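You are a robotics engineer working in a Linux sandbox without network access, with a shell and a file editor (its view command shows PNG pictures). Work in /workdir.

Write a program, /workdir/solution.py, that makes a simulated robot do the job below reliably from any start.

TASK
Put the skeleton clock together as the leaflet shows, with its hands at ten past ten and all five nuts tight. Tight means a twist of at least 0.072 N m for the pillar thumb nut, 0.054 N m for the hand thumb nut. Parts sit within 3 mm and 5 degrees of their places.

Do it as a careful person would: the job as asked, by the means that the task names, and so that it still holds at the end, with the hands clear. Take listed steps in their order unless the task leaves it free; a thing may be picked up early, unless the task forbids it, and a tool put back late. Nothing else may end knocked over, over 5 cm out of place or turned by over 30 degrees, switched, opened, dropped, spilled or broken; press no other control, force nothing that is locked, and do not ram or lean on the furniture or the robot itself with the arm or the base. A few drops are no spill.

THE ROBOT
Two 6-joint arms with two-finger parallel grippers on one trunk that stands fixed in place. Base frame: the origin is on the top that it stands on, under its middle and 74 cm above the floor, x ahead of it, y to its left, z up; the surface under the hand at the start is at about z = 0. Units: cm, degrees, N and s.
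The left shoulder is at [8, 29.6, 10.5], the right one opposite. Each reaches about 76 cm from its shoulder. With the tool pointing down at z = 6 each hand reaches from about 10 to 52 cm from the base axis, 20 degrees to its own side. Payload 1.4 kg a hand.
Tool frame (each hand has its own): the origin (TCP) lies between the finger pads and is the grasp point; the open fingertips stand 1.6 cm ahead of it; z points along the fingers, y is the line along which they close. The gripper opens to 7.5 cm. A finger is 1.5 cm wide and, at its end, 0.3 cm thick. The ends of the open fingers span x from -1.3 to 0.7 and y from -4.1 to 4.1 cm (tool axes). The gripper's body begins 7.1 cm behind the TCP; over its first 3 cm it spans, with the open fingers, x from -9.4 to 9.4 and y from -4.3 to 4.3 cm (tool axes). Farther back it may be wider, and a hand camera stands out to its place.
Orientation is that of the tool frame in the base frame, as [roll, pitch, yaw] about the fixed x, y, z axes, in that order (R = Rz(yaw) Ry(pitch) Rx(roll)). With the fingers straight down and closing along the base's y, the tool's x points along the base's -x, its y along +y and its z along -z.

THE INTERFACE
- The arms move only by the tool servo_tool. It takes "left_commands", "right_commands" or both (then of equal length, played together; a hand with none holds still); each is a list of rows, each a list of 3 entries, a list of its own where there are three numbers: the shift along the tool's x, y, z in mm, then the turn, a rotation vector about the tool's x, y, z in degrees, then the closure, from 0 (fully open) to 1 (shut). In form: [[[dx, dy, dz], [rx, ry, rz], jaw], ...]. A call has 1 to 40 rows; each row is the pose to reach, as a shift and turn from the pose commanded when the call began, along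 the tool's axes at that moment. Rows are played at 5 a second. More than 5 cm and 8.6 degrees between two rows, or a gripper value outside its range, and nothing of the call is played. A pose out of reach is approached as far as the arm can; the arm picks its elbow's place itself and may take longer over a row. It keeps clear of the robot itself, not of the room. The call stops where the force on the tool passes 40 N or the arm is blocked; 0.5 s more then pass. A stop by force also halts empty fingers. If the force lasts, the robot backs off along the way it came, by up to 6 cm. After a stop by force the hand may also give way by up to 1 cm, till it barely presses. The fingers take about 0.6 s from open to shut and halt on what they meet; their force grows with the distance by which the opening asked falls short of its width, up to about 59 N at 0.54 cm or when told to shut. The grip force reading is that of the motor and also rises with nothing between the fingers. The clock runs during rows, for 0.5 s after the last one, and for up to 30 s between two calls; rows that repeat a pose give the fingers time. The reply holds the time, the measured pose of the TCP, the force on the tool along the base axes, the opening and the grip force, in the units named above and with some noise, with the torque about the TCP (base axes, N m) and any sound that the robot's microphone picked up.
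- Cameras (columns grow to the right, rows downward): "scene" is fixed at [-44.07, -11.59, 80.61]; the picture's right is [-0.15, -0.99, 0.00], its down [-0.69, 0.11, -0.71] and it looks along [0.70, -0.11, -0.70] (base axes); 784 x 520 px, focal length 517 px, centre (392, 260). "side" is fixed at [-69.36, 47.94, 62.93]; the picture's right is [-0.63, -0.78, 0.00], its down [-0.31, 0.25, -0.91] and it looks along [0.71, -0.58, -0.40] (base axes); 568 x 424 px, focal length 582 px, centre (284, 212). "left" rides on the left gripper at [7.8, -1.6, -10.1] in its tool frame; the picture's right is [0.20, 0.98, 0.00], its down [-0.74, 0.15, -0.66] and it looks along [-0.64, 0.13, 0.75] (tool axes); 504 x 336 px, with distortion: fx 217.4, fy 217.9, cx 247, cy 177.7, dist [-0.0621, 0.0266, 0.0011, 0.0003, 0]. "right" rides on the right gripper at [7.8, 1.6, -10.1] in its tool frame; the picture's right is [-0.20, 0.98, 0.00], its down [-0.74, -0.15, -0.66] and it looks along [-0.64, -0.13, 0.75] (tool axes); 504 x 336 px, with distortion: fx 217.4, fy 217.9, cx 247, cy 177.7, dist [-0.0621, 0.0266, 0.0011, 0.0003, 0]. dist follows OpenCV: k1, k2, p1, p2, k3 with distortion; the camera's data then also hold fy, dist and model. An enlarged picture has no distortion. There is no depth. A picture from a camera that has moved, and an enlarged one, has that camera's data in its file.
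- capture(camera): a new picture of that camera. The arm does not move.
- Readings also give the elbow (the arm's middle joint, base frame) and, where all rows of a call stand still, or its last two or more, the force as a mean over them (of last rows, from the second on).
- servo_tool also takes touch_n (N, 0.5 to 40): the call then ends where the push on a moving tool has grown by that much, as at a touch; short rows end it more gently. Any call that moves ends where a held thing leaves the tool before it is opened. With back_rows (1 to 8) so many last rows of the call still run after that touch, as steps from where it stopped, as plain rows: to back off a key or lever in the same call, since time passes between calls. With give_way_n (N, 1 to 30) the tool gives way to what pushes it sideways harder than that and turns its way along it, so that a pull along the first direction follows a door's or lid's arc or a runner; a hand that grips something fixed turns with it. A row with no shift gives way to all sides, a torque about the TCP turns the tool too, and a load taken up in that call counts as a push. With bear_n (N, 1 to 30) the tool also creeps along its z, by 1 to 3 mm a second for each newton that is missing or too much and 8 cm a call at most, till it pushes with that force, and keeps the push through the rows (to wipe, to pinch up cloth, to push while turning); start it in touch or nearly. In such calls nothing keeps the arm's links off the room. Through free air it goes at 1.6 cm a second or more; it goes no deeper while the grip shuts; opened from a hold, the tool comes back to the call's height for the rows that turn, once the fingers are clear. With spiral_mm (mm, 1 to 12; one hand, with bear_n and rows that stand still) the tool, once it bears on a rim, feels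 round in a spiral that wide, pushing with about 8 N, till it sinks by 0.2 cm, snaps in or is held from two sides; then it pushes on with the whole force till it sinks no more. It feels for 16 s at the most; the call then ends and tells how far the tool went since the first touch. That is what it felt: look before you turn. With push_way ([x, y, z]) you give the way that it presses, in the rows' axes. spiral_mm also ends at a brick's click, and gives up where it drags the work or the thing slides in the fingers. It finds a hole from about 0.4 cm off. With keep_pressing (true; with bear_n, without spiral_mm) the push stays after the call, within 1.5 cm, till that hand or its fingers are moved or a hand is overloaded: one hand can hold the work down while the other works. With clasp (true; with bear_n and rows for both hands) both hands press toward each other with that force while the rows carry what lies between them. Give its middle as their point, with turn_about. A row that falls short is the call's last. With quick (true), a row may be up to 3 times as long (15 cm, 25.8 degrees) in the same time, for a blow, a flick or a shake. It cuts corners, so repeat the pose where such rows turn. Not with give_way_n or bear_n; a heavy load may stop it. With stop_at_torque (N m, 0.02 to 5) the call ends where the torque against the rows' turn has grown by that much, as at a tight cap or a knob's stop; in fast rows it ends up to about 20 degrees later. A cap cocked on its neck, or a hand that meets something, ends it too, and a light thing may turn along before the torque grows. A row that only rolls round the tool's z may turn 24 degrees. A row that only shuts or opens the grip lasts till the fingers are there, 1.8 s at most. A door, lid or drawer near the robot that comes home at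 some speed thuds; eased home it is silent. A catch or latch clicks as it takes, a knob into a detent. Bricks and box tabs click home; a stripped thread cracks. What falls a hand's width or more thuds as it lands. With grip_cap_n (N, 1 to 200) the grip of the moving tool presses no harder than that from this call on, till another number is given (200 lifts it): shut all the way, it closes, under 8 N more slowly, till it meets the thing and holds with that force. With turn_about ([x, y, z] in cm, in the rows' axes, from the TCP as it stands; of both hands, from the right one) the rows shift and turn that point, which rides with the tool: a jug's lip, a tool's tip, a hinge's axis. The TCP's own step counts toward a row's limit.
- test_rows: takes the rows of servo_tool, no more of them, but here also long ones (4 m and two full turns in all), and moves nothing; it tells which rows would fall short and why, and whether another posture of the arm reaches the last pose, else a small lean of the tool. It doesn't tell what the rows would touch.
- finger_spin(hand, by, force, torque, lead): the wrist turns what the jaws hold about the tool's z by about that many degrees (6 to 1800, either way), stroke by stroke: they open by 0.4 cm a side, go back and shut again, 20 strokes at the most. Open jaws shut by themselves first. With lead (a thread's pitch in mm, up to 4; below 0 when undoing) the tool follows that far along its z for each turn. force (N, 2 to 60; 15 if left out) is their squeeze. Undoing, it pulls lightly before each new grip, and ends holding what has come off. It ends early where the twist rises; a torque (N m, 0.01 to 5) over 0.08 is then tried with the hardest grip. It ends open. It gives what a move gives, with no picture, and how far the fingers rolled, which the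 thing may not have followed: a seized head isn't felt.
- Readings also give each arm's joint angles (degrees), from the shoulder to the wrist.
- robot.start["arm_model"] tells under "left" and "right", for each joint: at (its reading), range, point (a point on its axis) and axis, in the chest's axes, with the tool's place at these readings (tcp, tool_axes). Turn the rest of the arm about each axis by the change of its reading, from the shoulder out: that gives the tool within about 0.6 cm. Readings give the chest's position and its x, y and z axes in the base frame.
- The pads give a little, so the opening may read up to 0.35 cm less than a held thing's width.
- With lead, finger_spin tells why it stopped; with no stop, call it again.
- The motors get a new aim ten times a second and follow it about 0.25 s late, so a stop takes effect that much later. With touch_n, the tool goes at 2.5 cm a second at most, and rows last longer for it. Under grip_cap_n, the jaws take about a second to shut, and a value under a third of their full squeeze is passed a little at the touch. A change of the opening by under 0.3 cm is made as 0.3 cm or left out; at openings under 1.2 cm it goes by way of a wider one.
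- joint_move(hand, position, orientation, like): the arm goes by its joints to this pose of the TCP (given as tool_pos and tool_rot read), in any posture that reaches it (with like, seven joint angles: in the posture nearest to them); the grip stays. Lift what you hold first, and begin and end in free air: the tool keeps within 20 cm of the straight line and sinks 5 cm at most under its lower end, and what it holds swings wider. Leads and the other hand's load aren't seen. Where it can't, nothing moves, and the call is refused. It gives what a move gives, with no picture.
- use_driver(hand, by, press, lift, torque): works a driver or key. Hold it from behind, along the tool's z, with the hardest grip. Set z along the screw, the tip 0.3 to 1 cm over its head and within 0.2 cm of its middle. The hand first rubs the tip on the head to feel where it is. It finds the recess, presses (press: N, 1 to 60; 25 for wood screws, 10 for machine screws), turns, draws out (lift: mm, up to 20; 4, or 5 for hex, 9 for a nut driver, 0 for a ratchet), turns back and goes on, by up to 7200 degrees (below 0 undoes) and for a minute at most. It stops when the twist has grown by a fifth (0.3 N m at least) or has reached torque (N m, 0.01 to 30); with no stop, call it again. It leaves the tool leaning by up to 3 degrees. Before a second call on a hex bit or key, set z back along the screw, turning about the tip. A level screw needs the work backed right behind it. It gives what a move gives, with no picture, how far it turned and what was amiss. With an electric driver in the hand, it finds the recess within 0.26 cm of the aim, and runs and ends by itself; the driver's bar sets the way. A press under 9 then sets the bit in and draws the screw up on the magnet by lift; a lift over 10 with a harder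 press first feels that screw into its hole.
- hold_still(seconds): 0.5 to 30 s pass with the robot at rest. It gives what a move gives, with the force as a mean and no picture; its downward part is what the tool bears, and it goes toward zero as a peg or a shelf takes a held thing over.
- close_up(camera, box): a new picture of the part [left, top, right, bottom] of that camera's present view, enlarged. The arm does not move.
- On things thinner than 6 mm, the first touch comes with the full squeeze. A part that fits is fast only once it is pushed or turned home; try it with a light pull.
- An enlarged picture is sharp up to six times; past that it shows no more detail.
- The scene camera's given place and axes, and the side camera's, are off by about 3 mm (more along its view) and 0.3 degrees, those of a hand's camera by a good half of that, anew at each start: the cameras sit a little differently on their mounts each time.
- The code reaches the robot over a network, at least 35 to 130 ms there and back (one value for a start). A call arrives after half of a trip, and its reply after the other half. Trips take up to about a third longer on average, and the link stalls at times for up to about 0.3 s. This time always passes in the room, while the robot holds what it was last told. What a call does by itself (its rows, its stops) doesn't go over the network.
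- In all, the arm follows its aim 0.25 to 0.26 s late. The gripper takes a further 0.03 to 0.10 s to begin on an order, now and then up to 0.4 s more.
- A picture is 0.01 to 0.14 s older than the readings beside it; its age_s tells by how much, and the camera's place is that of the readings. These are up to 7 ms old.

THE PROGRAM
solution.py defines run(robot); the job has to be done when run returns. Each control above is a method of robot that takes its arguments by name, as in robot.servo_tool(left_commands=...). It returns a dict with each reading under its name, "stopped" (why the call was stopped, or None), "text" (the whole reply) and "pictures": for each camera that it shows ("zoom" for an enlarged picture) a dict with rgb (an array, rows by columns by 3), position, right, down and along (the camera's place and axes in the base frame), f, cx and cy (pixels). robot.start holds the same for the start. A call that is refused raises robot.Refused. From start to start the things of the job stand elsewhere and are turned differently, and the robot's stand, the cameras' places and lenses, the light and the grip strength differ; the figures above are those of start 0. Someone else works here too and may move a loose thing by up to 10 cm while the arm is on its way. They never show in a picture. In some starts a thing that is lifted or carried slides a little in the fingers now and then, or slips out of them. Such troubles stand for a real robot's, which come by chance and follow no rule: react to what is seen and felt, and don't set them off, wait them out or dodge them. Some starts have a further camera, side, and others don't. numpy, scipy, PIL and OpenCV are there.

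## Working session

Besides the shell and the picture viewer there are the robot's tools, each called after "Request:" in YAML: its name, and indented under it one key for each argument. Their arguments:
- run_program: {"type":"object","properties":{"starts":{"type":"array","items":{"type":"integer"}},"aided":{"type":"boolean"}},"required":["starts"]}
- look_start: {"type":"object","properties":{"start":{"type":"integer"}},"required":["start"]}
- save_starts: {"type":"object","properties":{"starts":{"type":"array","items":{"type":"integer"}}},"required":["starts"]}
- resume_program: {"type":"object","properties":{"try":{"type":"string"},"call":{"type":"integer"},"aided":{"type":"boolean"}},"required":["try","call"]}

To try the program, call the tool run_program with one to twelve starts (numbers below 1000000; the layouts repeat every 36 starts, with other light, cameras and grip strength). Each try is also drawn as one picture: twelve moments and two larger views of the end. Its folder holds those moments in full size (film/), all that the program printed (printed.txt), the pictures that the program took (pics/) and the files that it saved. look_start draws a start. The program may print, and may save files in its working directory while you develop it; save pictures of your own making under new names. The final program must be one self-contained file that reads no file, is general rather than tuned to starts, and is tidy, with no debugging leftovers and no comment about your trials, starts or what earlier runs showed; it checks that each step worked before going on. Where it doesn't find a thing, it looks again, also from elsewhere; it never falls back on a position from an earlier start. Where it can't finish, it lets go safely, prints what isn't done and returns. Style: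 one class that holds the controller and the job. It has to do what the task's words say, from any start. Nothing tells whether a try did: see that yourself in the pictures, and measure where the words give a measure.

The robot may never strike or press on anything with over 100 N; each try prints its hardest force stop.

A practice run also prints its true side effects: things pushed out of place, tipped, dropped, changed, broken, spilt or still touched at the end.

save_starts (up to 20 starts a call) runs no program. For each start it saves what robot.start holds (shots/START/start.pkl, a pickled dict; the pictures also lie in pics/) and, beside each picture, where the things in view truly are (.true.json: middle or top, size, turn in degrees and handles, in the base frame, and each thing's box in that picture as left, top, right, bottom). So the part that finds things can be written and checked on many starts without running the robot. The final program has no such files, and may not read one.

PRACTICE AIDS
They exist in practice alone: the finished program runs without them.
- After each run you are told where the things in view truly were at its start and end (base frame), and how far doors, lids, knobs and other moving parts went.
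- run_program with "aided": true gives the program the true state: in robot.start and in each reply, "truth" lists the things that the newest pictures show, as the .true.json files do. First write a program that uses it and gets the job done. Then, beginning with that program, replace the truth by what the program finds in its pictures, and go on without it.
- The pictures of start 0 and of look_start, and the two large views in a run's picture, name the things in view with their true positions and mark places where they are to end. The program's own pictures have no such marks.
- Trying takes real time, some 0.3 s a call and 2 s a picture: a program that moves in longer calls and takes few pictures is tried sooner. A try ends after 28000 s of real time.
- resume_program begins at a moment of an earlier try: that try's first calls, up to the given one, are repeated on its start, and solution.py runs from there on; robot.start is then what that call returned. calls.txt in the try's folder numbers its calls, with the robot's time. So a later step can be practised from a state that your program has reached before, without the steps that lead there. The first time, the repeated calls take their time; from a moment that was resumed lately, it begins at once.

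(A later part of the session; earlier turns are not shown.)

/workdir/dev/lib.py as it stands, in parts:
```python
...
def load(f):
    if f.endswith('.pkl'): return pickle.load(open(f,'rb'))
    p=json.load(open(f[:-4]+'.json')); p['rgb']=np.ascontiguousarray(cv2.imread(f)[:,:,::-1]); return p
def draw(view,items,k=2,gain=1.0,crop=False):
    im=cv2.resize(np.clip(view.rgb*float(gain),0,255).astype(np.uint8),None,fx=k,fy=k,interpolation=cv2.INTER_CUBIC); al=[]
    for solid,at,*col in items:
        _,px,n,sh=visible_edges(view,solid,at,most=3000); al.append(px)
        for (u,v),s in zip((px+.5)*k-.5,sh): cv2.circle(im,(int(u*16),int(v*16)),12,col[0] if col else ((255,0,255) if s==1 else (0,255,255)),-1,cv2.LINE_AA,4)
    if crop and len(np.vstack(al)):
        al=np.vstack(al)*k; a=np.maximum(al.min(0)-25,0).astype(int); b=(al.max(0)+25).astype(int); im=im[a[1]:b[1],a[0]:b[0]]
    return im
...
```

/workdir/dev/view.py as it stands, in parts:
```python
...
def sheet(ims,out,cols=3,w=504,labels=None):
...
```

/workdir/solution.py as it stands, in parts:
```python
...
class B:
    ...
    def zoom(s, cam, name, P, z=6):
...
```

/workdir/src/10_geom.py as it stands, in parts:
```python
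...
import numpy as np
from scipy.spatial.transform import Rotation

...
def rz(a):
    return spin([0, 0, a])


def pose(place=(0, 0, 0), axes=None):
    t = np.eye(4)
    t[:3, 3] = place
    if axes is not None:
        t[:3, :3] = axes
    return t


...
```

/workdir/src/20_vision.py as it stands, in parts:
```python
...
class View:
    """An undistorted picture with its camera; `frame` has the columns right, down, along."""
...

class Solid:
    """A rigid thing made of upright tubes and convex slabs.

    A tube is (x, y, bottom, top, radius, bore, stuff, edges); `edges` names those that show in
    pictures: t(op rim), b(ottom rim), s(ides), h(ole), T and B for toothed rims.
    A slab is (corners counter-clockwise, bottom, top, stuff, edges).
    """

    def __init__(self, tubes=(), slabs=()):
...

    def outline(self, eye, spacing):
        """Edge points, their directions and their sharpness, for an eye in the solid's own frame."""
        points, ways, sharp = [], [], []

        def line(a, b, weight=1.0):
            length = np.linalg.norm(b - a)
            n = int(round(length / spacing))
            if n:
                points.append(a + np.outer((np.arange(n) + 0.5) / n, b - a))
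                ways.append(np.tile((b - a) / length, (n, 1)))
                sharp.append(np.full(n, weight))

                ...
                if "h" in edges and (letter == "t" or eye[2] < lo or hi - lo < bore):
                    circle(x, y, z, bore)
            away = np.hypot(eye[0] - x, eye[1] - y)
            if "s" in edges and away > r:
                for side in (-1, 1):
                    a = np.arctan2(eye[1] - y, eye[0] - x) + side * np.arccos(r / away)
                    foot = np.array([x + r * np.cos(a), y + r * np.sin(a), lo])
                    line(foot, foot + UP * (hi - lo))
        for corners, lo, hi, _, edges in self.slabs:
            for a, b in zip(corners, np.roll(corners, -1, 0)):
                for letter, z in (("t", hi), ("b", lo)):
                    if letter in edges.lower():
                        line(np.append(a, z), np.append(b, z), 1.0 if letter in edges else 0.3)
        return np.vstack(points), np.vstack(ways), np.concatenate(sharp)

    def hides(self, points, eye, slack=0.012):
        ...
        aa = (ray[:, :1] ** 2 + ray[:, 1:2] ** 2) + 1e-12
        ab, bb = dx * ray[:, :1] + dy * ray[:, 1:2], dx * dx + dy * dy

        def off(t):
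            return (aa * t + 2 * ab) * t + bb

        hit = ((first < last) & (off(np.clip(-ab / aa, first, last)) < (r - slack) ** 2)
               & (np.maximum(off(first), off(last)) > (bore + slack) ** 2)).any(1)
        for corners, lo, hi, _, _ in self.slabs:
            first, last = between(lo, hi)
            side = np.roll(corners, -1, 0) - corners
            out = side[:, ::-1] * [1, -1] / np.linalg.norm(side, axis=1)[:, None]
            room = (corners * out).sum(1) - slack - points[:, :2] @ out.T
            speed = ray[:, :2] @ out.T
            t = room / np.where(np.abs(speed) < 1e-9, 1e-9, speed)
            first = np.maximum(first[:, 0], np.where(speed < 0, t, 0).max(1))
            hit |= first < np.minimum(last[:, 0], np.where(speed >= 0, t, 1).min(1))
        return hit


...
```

View /workdir/tmp/a.png

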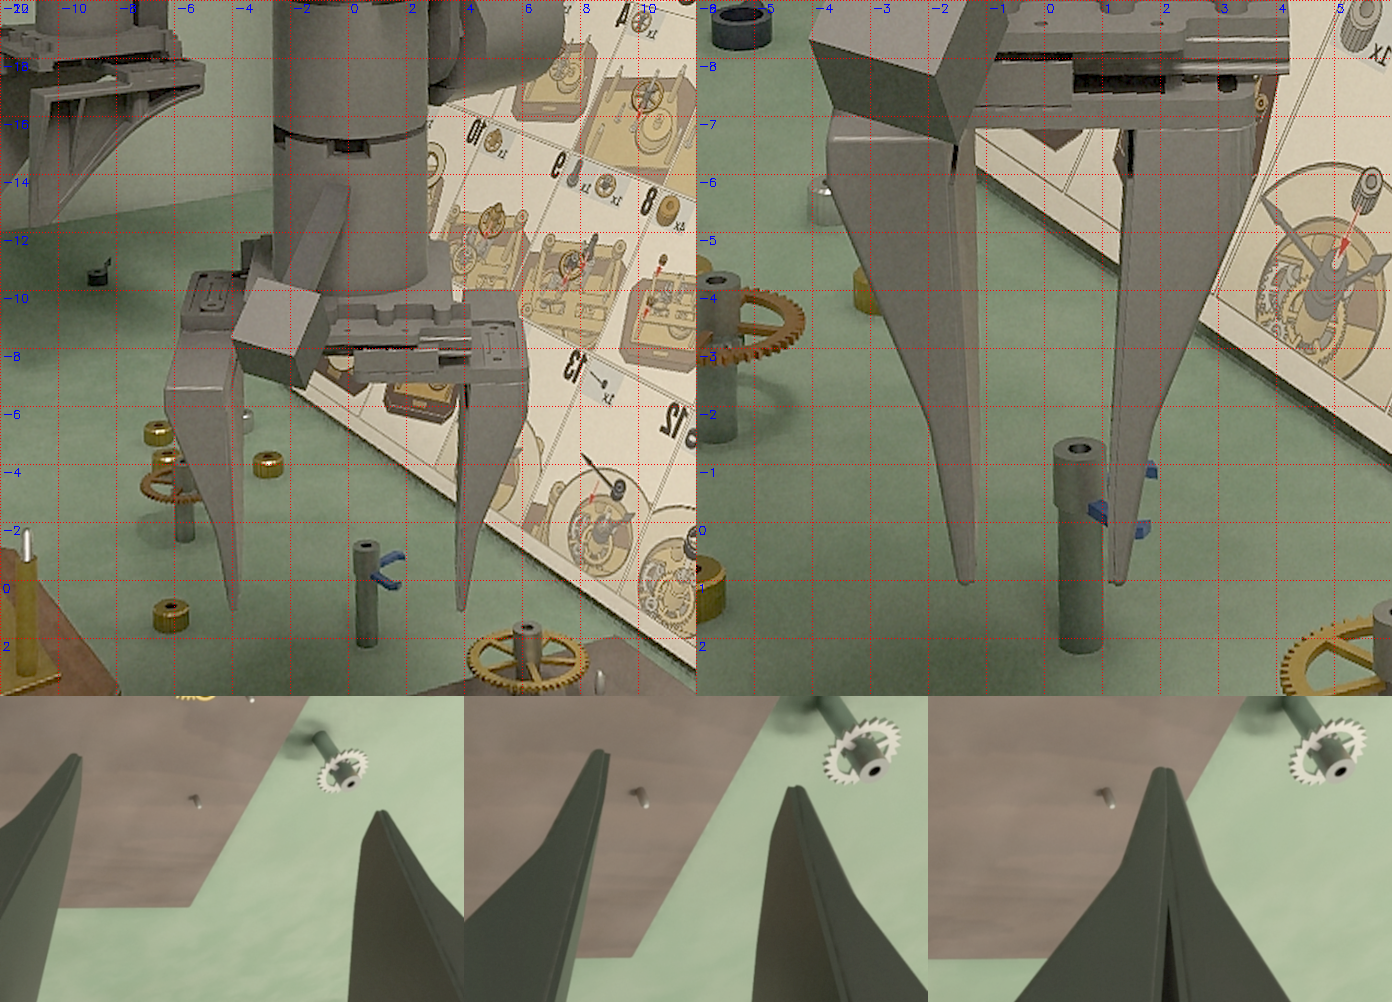

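```bash
cd /workdir
python3 - <<'E'
exec(open('/workdir/dev/lib.py').read())
for h,k in (('left',-2),('right',-1)):
  for s in range(4):
    p=load(sorted(glob.glob(f'runs/007_start{s}/pics/*zoom.png'))[k]); g=p['rgb'].astype(float).sum(2); g=cv2.GaussianBlur(g,(0,0),1)
    out=[]
    for a,b in ((0,250),(250,504)):
        m=(g[:,a:b]<0.6*np.median(g[:60,a:b])).astype(np.uint8); n,l,st,_=cv2.connectedComponentsWithStats(m); i=1+np.argmax(st[1:,4]); ys,xs=np.nonzero(l==i); y=ys.min(); out.append((round(a+xs[ys<=y+2].mean(),1),y))
    print(h,s,np.array(out).ravel(),p['f'],p['cx'],p['cy'])
sheet([load(sorted(glob.glob(f'runs/007_start{s}/pics/*zoom.png'))[k])['rgb'] for k in (-2,-1) for s in range(4)],'tmp/a.png',4,504)
E
python3 - <<'E'
import pickle
A=pickle.load(open('/workdir/tmp/allth.pkl','rb')); print([t for t in A[24] if t['name']=='leaflet'])
E
```

```text
left 0 [ 71.7  58.  411.8 120. ] 593.4 243.5 187.4
left 1 [ 64.9  61.  352.6  91. ] 593.4 243.5 187.4
left 2 [ 60.3  65.  397.4 124. ] 593.4 243.5 187.4
left 3 [ 64.9  66.  406.2 127. ] 593.4 243.5 187.4
right 0 [158.4  91.  417.3  62. ] 593.4 243.5 187.4
right 1 [ 42.7   0.  420.9  67. ] 593.4 243.5 187.4
right 2 [ 91.    0.  419.1  56. ] 593.4 243.5 187.4
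right 3 [101.   0. 418.  64.] 593.4 243.5 187.4
[{'name': 'leaflet', 'centre': [57.3, 20.4, 13.3], 'size': [42.0, 19.3, 26.5], 'yaw': -91.0, 'tilt': 0, 'foot_top_z': [0.0, 26.5], 'box': [70, 66, 295, 251]}]
```

View /workdir/tmp/a.png

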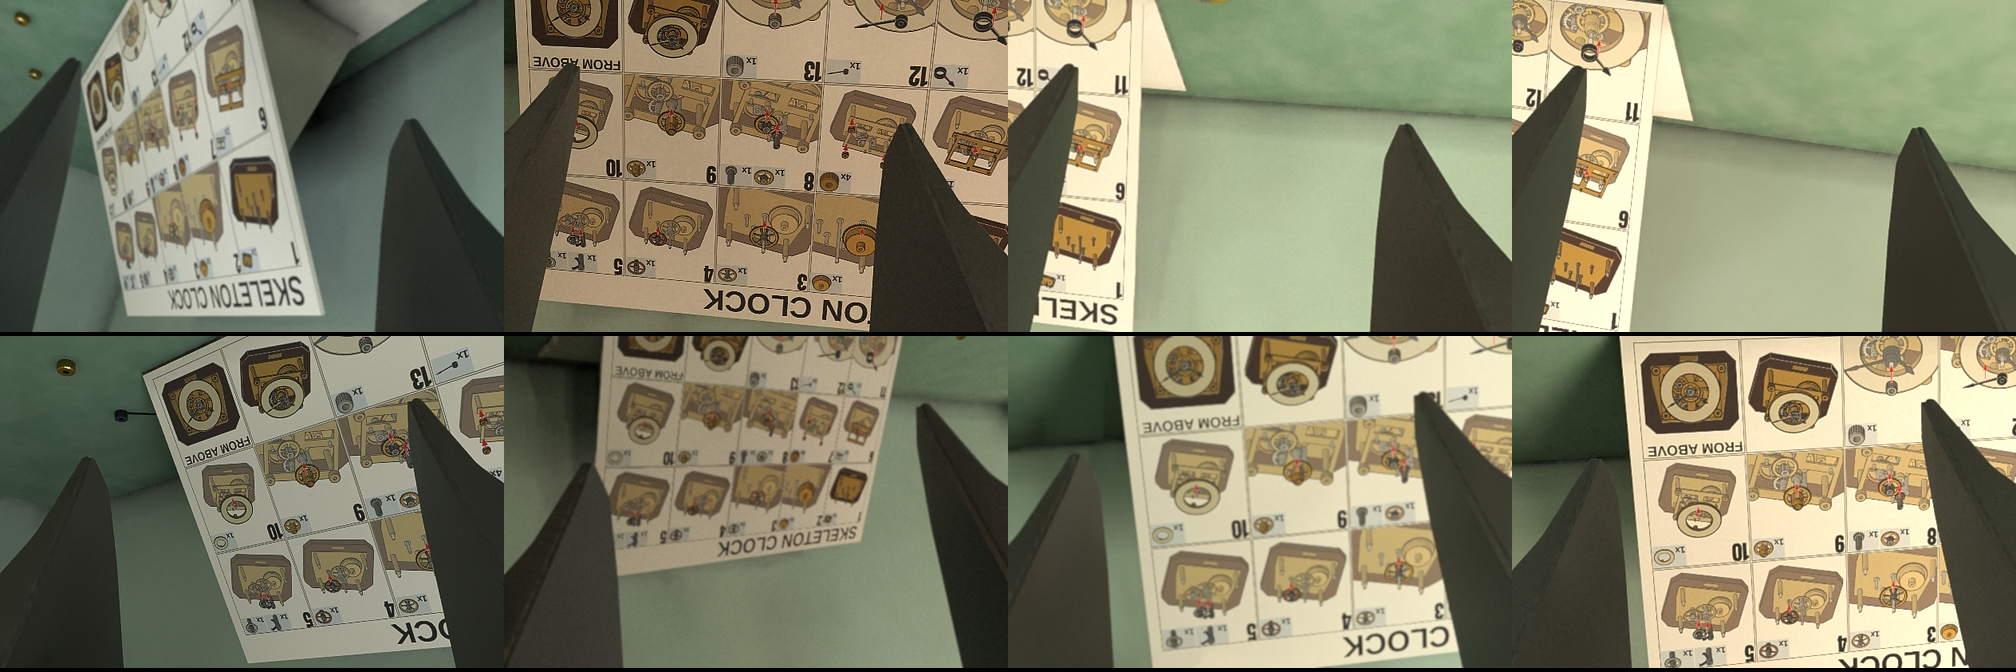

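```bash
cd /workdir; python3 - <<'E'
s=open('src/20_vision.py').read()
a=s.index('class Solid:'); b=s.index('    def outline(')
s=s[:a]+'''def block(corners, stuff, lines=()):
    """A convex body and those of its edges (start, end, sharpness) that show in pictures."""
    corners = np.array(corners, float)
    faces = np.unique(ConvexHull(corners).equations.round(5), axis=0)
    return corners, faces, stuff, [(np.array(a, float), np.array(b, float), w) for a, b, w in lines]


def slab(outline, bottom, top, stuff, edges="t"):
    lines = [((*a, z), (*b, z), 1.0 if letter in edges else 0.3)
             for letter, z in (("t", top), ("b", bottom)) if letter in edges.lower()
             for a, b in zip(outline, list(outline[1:]) + [outline[0]])]
    return block([(x, y, z) for x, y in outline for z in (bottom, top)], stuff, lines)


def bar(x0, x1, y0, y1, bottom, top, stuff, edges="t"):
    return slab([(x0, y0), (x1, y0), (x1, y1), (x0, y1)], bottom, top, stuff, edges)


class Solid:
    """A rigid thing made of upright tubes and convex blocks.

    A tube is (x, y, bottom, top, radius, bore, stuff, edges); `edges` names those that show in
    pictures: t(op rim), b(ottom rim), s(ides), h(ole); capitals stand for toothed or rounded rims.
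    """

    def __init__(self, tubes=(), blocks=()):
        self.tubes, self.blocks = list(tubes), list(blocks)
        self.round = np.array([t[:6] for t in self.tubes], float).reshape(-1, 6)
        ring = np.array([(np.cos(a), np.sin(a), 0) for a in np.arange(16) * np.pi / 8])
        self.pieces = [(np.vstack([ring * r + (x, y, lo), ring * r + (x, y, hi)]), stuff)
                       for x, y, lo, hi, r, _, stuff, _ in self.tubes] + [(b[0], b[2]) for b in self.blocks]
        self.corners = np.vstack([corners for corners, _ in self.pieces])
        self.middle = (self.corners.min(0) + self.corners.max(0)) / 2
        self.radius = np.linalg.norm(self.corners - self.middle, axis=1).max()

'''+s[b:]
a=s.index('        for corners, lo, hi, _, edges in self.slabs:'); b=s.index('        return np.vstack(points), np.vstack(ways)')
s=s[:a]+'''        for _, _, _, lines in self.blocks:
            for a, b, weight in lines:
                line(a, b, weight)
'''+s[b:]
a=s.index('        for corners, lo, hi, _, _ in self.slabs:'); b=s.index('        return hit')
s=s[:a]+'''        for _, faces, _, _ in self.blocks:
            speed = ray @ faces[:, :3].T
            t = -(points @ faces[:, :3].T + faces[:, 3] + slack) / np.where(np.abs(speed) < 1e-9, 1e-9, speed)
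            hit |= np.where(speed < -1e-9, t, 0).max(1) < np.where(speed >= -1e-9, t, 1).min(1)
'''+s[b:]
open('src/20_vision.py','w').write(s)
s=open('src/10_geom.py').read().replace('from scipy.spatial.transform','from scipy.spatial import ConvexHull\nfrom scipy.spatial.transform'); open('src/10_geom.py','w').write(s)
E
cat > tmp/m5.py <<'E'
exec(open('/workdir/dev/lib.py').read())
def leaf(p):
    g=type('P',(),p)
    F=[(-g.w,g.y0,g.z0),(g.w,g.y0,g.z0),(g.w,g.y1,g.z1),(-g.w,g.y1,g.z1)]
    return Solid([],[block(F+[np.add(f,[0,.3,-.1]) for f in F],'paper',[(F[i],F[(i+1)%4],1) for i in range(4)]),bar(-g.bw,g.bw,g.y0+.5,g.yb,0,g.bz,'paper')])
P=dict(w=21,y0=-9.65,z0=.2,y1=3,z1=26.5,bw=20,yb=9.65,bz=.3)
T=pose([57.3,20.4,0],rz(np.radians(-91)))
vs=[View(load(f'shots/24/pics/000_{c}.png')) for c in ('scene','side')]
S=leaf(P)
sheet([draw(v,[(S,T)]) for v in vs],'tmp/a.png',2,1000)
E
python3 tmp/m5.py
```

```text
(no output)
```

View /workdir/tmp/a.png

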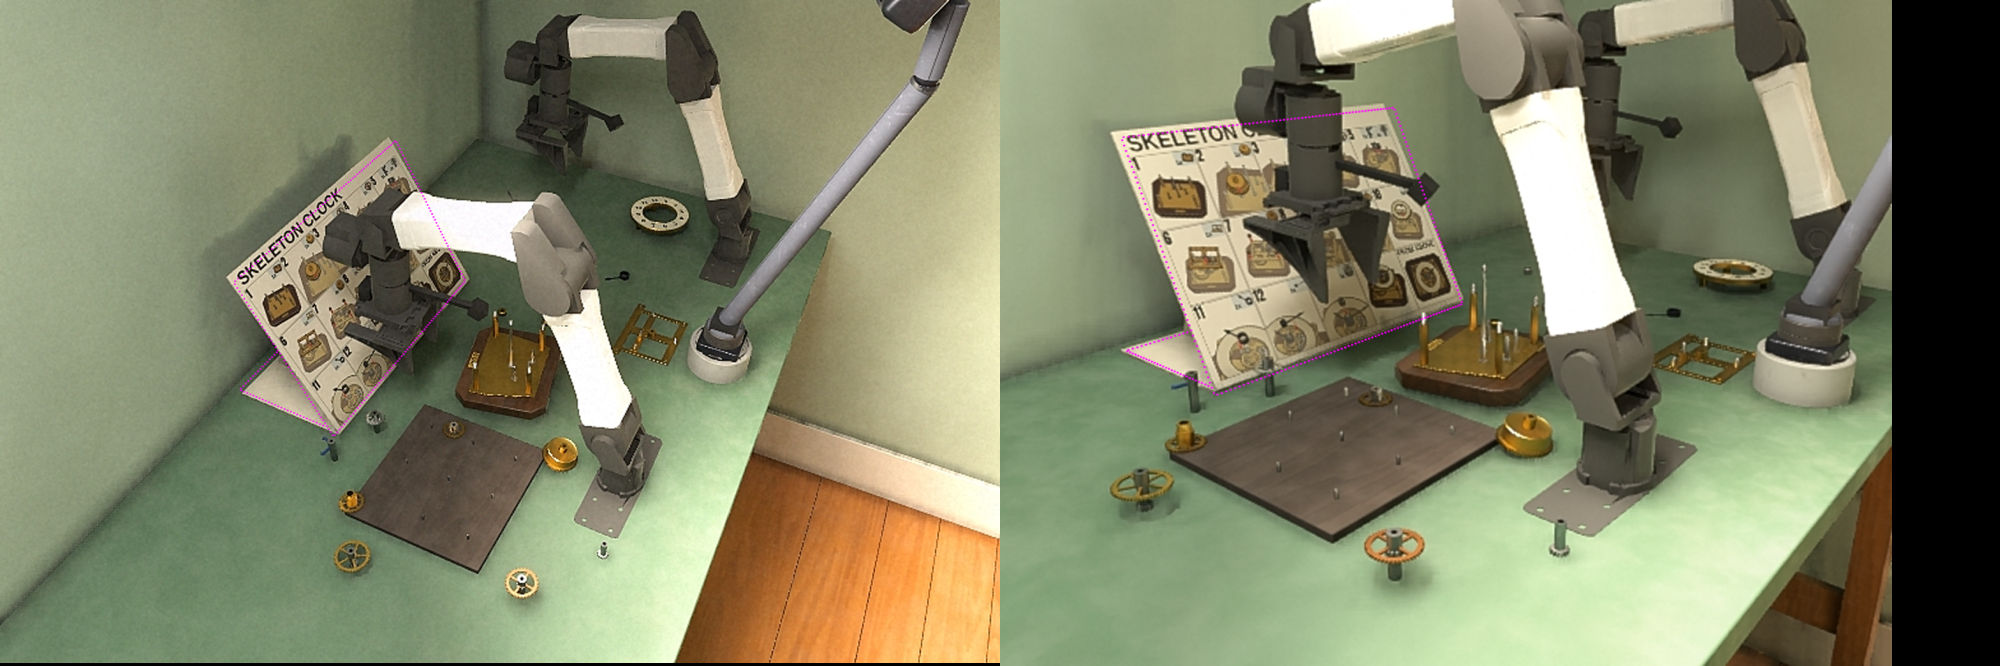

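```bash
cd /workdir; ls -la . src dev tmp runs; cat src/10_geom.py
```

```text
.:
total 48
drwxr-xr-x  9 agent agent 4096 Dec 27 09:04 .
drwxr-xr-x 22 root  root  4096 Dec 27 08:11 ..
drwxr-xr-x  2 agent agent 4096 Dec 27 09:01 dev
drwxr-xr-x  2 agent agent 4096 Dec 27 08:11 pics
drwxr-xr-x 12 agent agent 4096 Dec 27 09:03 runs
drwxr-xr-x 38 agent agent 4096 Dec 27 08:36 shots
-rw-r--r--  1 agent agent 7129 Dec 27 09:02 solution.py
drwxr-xr-x  2 agent agent 4096 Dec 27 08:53 src
drwxr-xr-x  3 agent agent 4096 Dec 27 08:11 start0
drwxr-xr-x  2 agent agent 4096 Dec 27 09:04 tmp

dev:
total 40
drwxr-xr-x 2 agent agent 4096 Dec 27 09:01 .
drwxr-xr-x 9 agent agent 4096 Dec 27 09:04 ..
-rw-r--r-- 1 agent agent 5859 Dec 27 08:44 base.py
-rw-r--r-- 1 agent agent 1349 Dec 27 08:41 e1.py
-rw-r--r-- 1 agent agent 2531 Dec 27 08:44 e2.py
-rw-r--r-- 1 agent agent 2743 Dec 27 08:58 e3.py
-rw-r--r-- 1 agent agent 1270 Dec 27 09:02 e4.py
-rw-r--r-- 1 agent agent 3040 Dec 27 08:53 lib.py
-rw-r--r-- 1 agent agent  886 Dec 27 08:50 view.py

runs:
total 48
drwxr-xr-x 12 agent agent 4096 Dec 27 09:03 .
drwxr-xr-x  9 agent agent 4096 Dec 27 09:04 ..
drwxr-xr-x  3 agent agent 4096 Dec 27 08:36 003_start1
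drwxr-xr-x  4 agent agent 4096 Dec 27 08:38 004_start4
drwxr-xr-x  4 agent agent 4096 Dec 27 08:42 005_start4
drwxr-xr-x  4 agent agent 4096 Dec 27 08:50 006_start4
drwxr-xr-x  4 agent agent 4096 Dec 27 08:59 007_start0
drwxr-xr-x  4 agent agent 4096 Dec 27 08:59 007_start1
drwxr-xr-x  4 agent agent 4096 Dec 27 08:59 007_start2
drwxr-xr-x  4 agent agent 4096 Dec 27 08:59 007_start3
drwxr-xr-x  4 agent agent 4096 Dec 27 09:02 008_start29
drwxr-xr-x  4 agent agent 4096 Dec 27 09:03 009_start29

src:
total 28
drwxr-xr-x 2 agent agent  4096 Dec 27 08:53 .
drwxr-xr-x 9 agent agent  4096 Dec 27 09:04 ..
-rw-r--r-- 1 agent agent  1819 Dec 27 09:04 10_geom.py
-rw-r--r-- 1 agent agent 14302 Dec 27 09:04 20_vision.py

tmp:
total 24244
drwxr-xr-x 2 agent agent    4096 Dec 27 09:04 .
drwxr-xr-x 9 agent agent    4096 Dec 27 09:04 ..
-rw-r--r-- 1 agent agent 1733952 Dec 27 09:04 a.png
-rw-r--r-- 1 agent agent   92246 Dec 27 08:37 allth.pkl
-rw-r--r-- 1 agent agent 2359363 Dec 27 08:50 b.png
-rw-r--r-- 1 agent agent    7384 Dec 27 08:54 board.pkl
-rw-r--r-- 1 agent agent    7387 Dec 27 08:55 board2.pkl
-rw-r--r-- 1 agent agent    1269 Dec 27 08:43 k.py
-rw-r--r-- 1 agent agent     807 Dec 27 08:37 lay.py
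-rw-r--r-- 1 agent agent     964 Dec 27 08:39 lay2.py
-rw-r--r-- 1 agent agent    1251 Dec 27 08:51 m1.py
-rw-r--r-- 1 agent agent    1862 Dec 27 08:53 m2.py
-rw-r--r-- 1 agent agent     540 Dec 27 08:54 m3.py
-rw-r--r-- 1 agent agent    2106 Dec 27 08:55 m4.py
-rw-r--r-- 1 agent agent     548 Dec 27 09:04 m5.py
-rw-r--r-- 1 agent agent 5098577 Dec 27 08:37 sheet0.png
-rw-r--r-- 1 agent agent 5232838 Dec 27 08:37 sheet1.png
-rw-r--r-- 1 agent agent 5113235 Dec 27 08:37 sheet2.png
-rw-r--r-- 1 agent agent 5120159 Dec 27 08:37 sheet3.png
import cv2
import numpy as np
from scipy.spatial import ConvexHull
from scipy.spatial.transform import Rotation

UP = np.array([0.0, 0.0, 1.0])


# ---------------------------------------------------------------- rigid motions (cm, radians)

def unit(v):
    v = np.asarray(v, float)
    return v / max(np.linalg.norm(v), 1e-12)


def spin(vector):
    return cv2.Rodrigues(np.asarray(vector, float))[0]


def turn_of(matrix):
    return Rotation.from_matrix(matrix[:3, :3]).as_rotvec()


def rx(a):
    return spin([a, 0, 0])


def ry(a):
    return spin([0, a, 0])


def rz(a):
    return spin([0, 0, a])


def pose(place=(0, 0, 0), axes=None):
    t = np.eye(4)
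    t[:3, 3] = place
    if axes is not None:
        t[:3, :3] = axes
    return t


def inverse(t):
    return pose(-t[:3, :3].T @ t[:3, 3], t[:3, :3].T)


def carry(t, points):
    return np.asarray(points, float) @ t[:3, :3].T + t[:3, 3]


def shifted(t, by):
    return pose(t[:3, 3] + by, t[:3, :3])


def nudged(t, step):
    """The pose shifted by step[:3] and turned about its own origin by step[3:], in outer axes."""
    return pose(t[:3, 3] + step[:3], spin(step[3:]) @ t[:3, :3])


def gap(a, b):
    """The step that nudges pose a into pose b."""
    return np.concatenate([b[:3, 3] - a[:3, 3], turn_of(b[:3, :3] @ a[:3, :3].T)])


def swing(a, b):
    """The least turn that takes direction a to direction b."""
    axis = np.cross(a, b)
    return spin(unit(axis) * np.arctan2(np.linalg.norm(axis), np.dot(a, b)))


def wrap(a):
    return (a + np.pi) % (2 * np.pi) - np.pi


def heading(t):
    flat = swing(t[:3, 2], UP) @ t[:3, 0]
    return np.arctan2(flat[1], flat[0])


def lean(t):
    return np.degrees(np.arccos(np.clip(t[2, 2], -1, 1)))


def skew(v):
    return np.array([[0, -v[2], v[1]], [v[2], 0, -v[0]], [-v[1], v[0], 0]])
```

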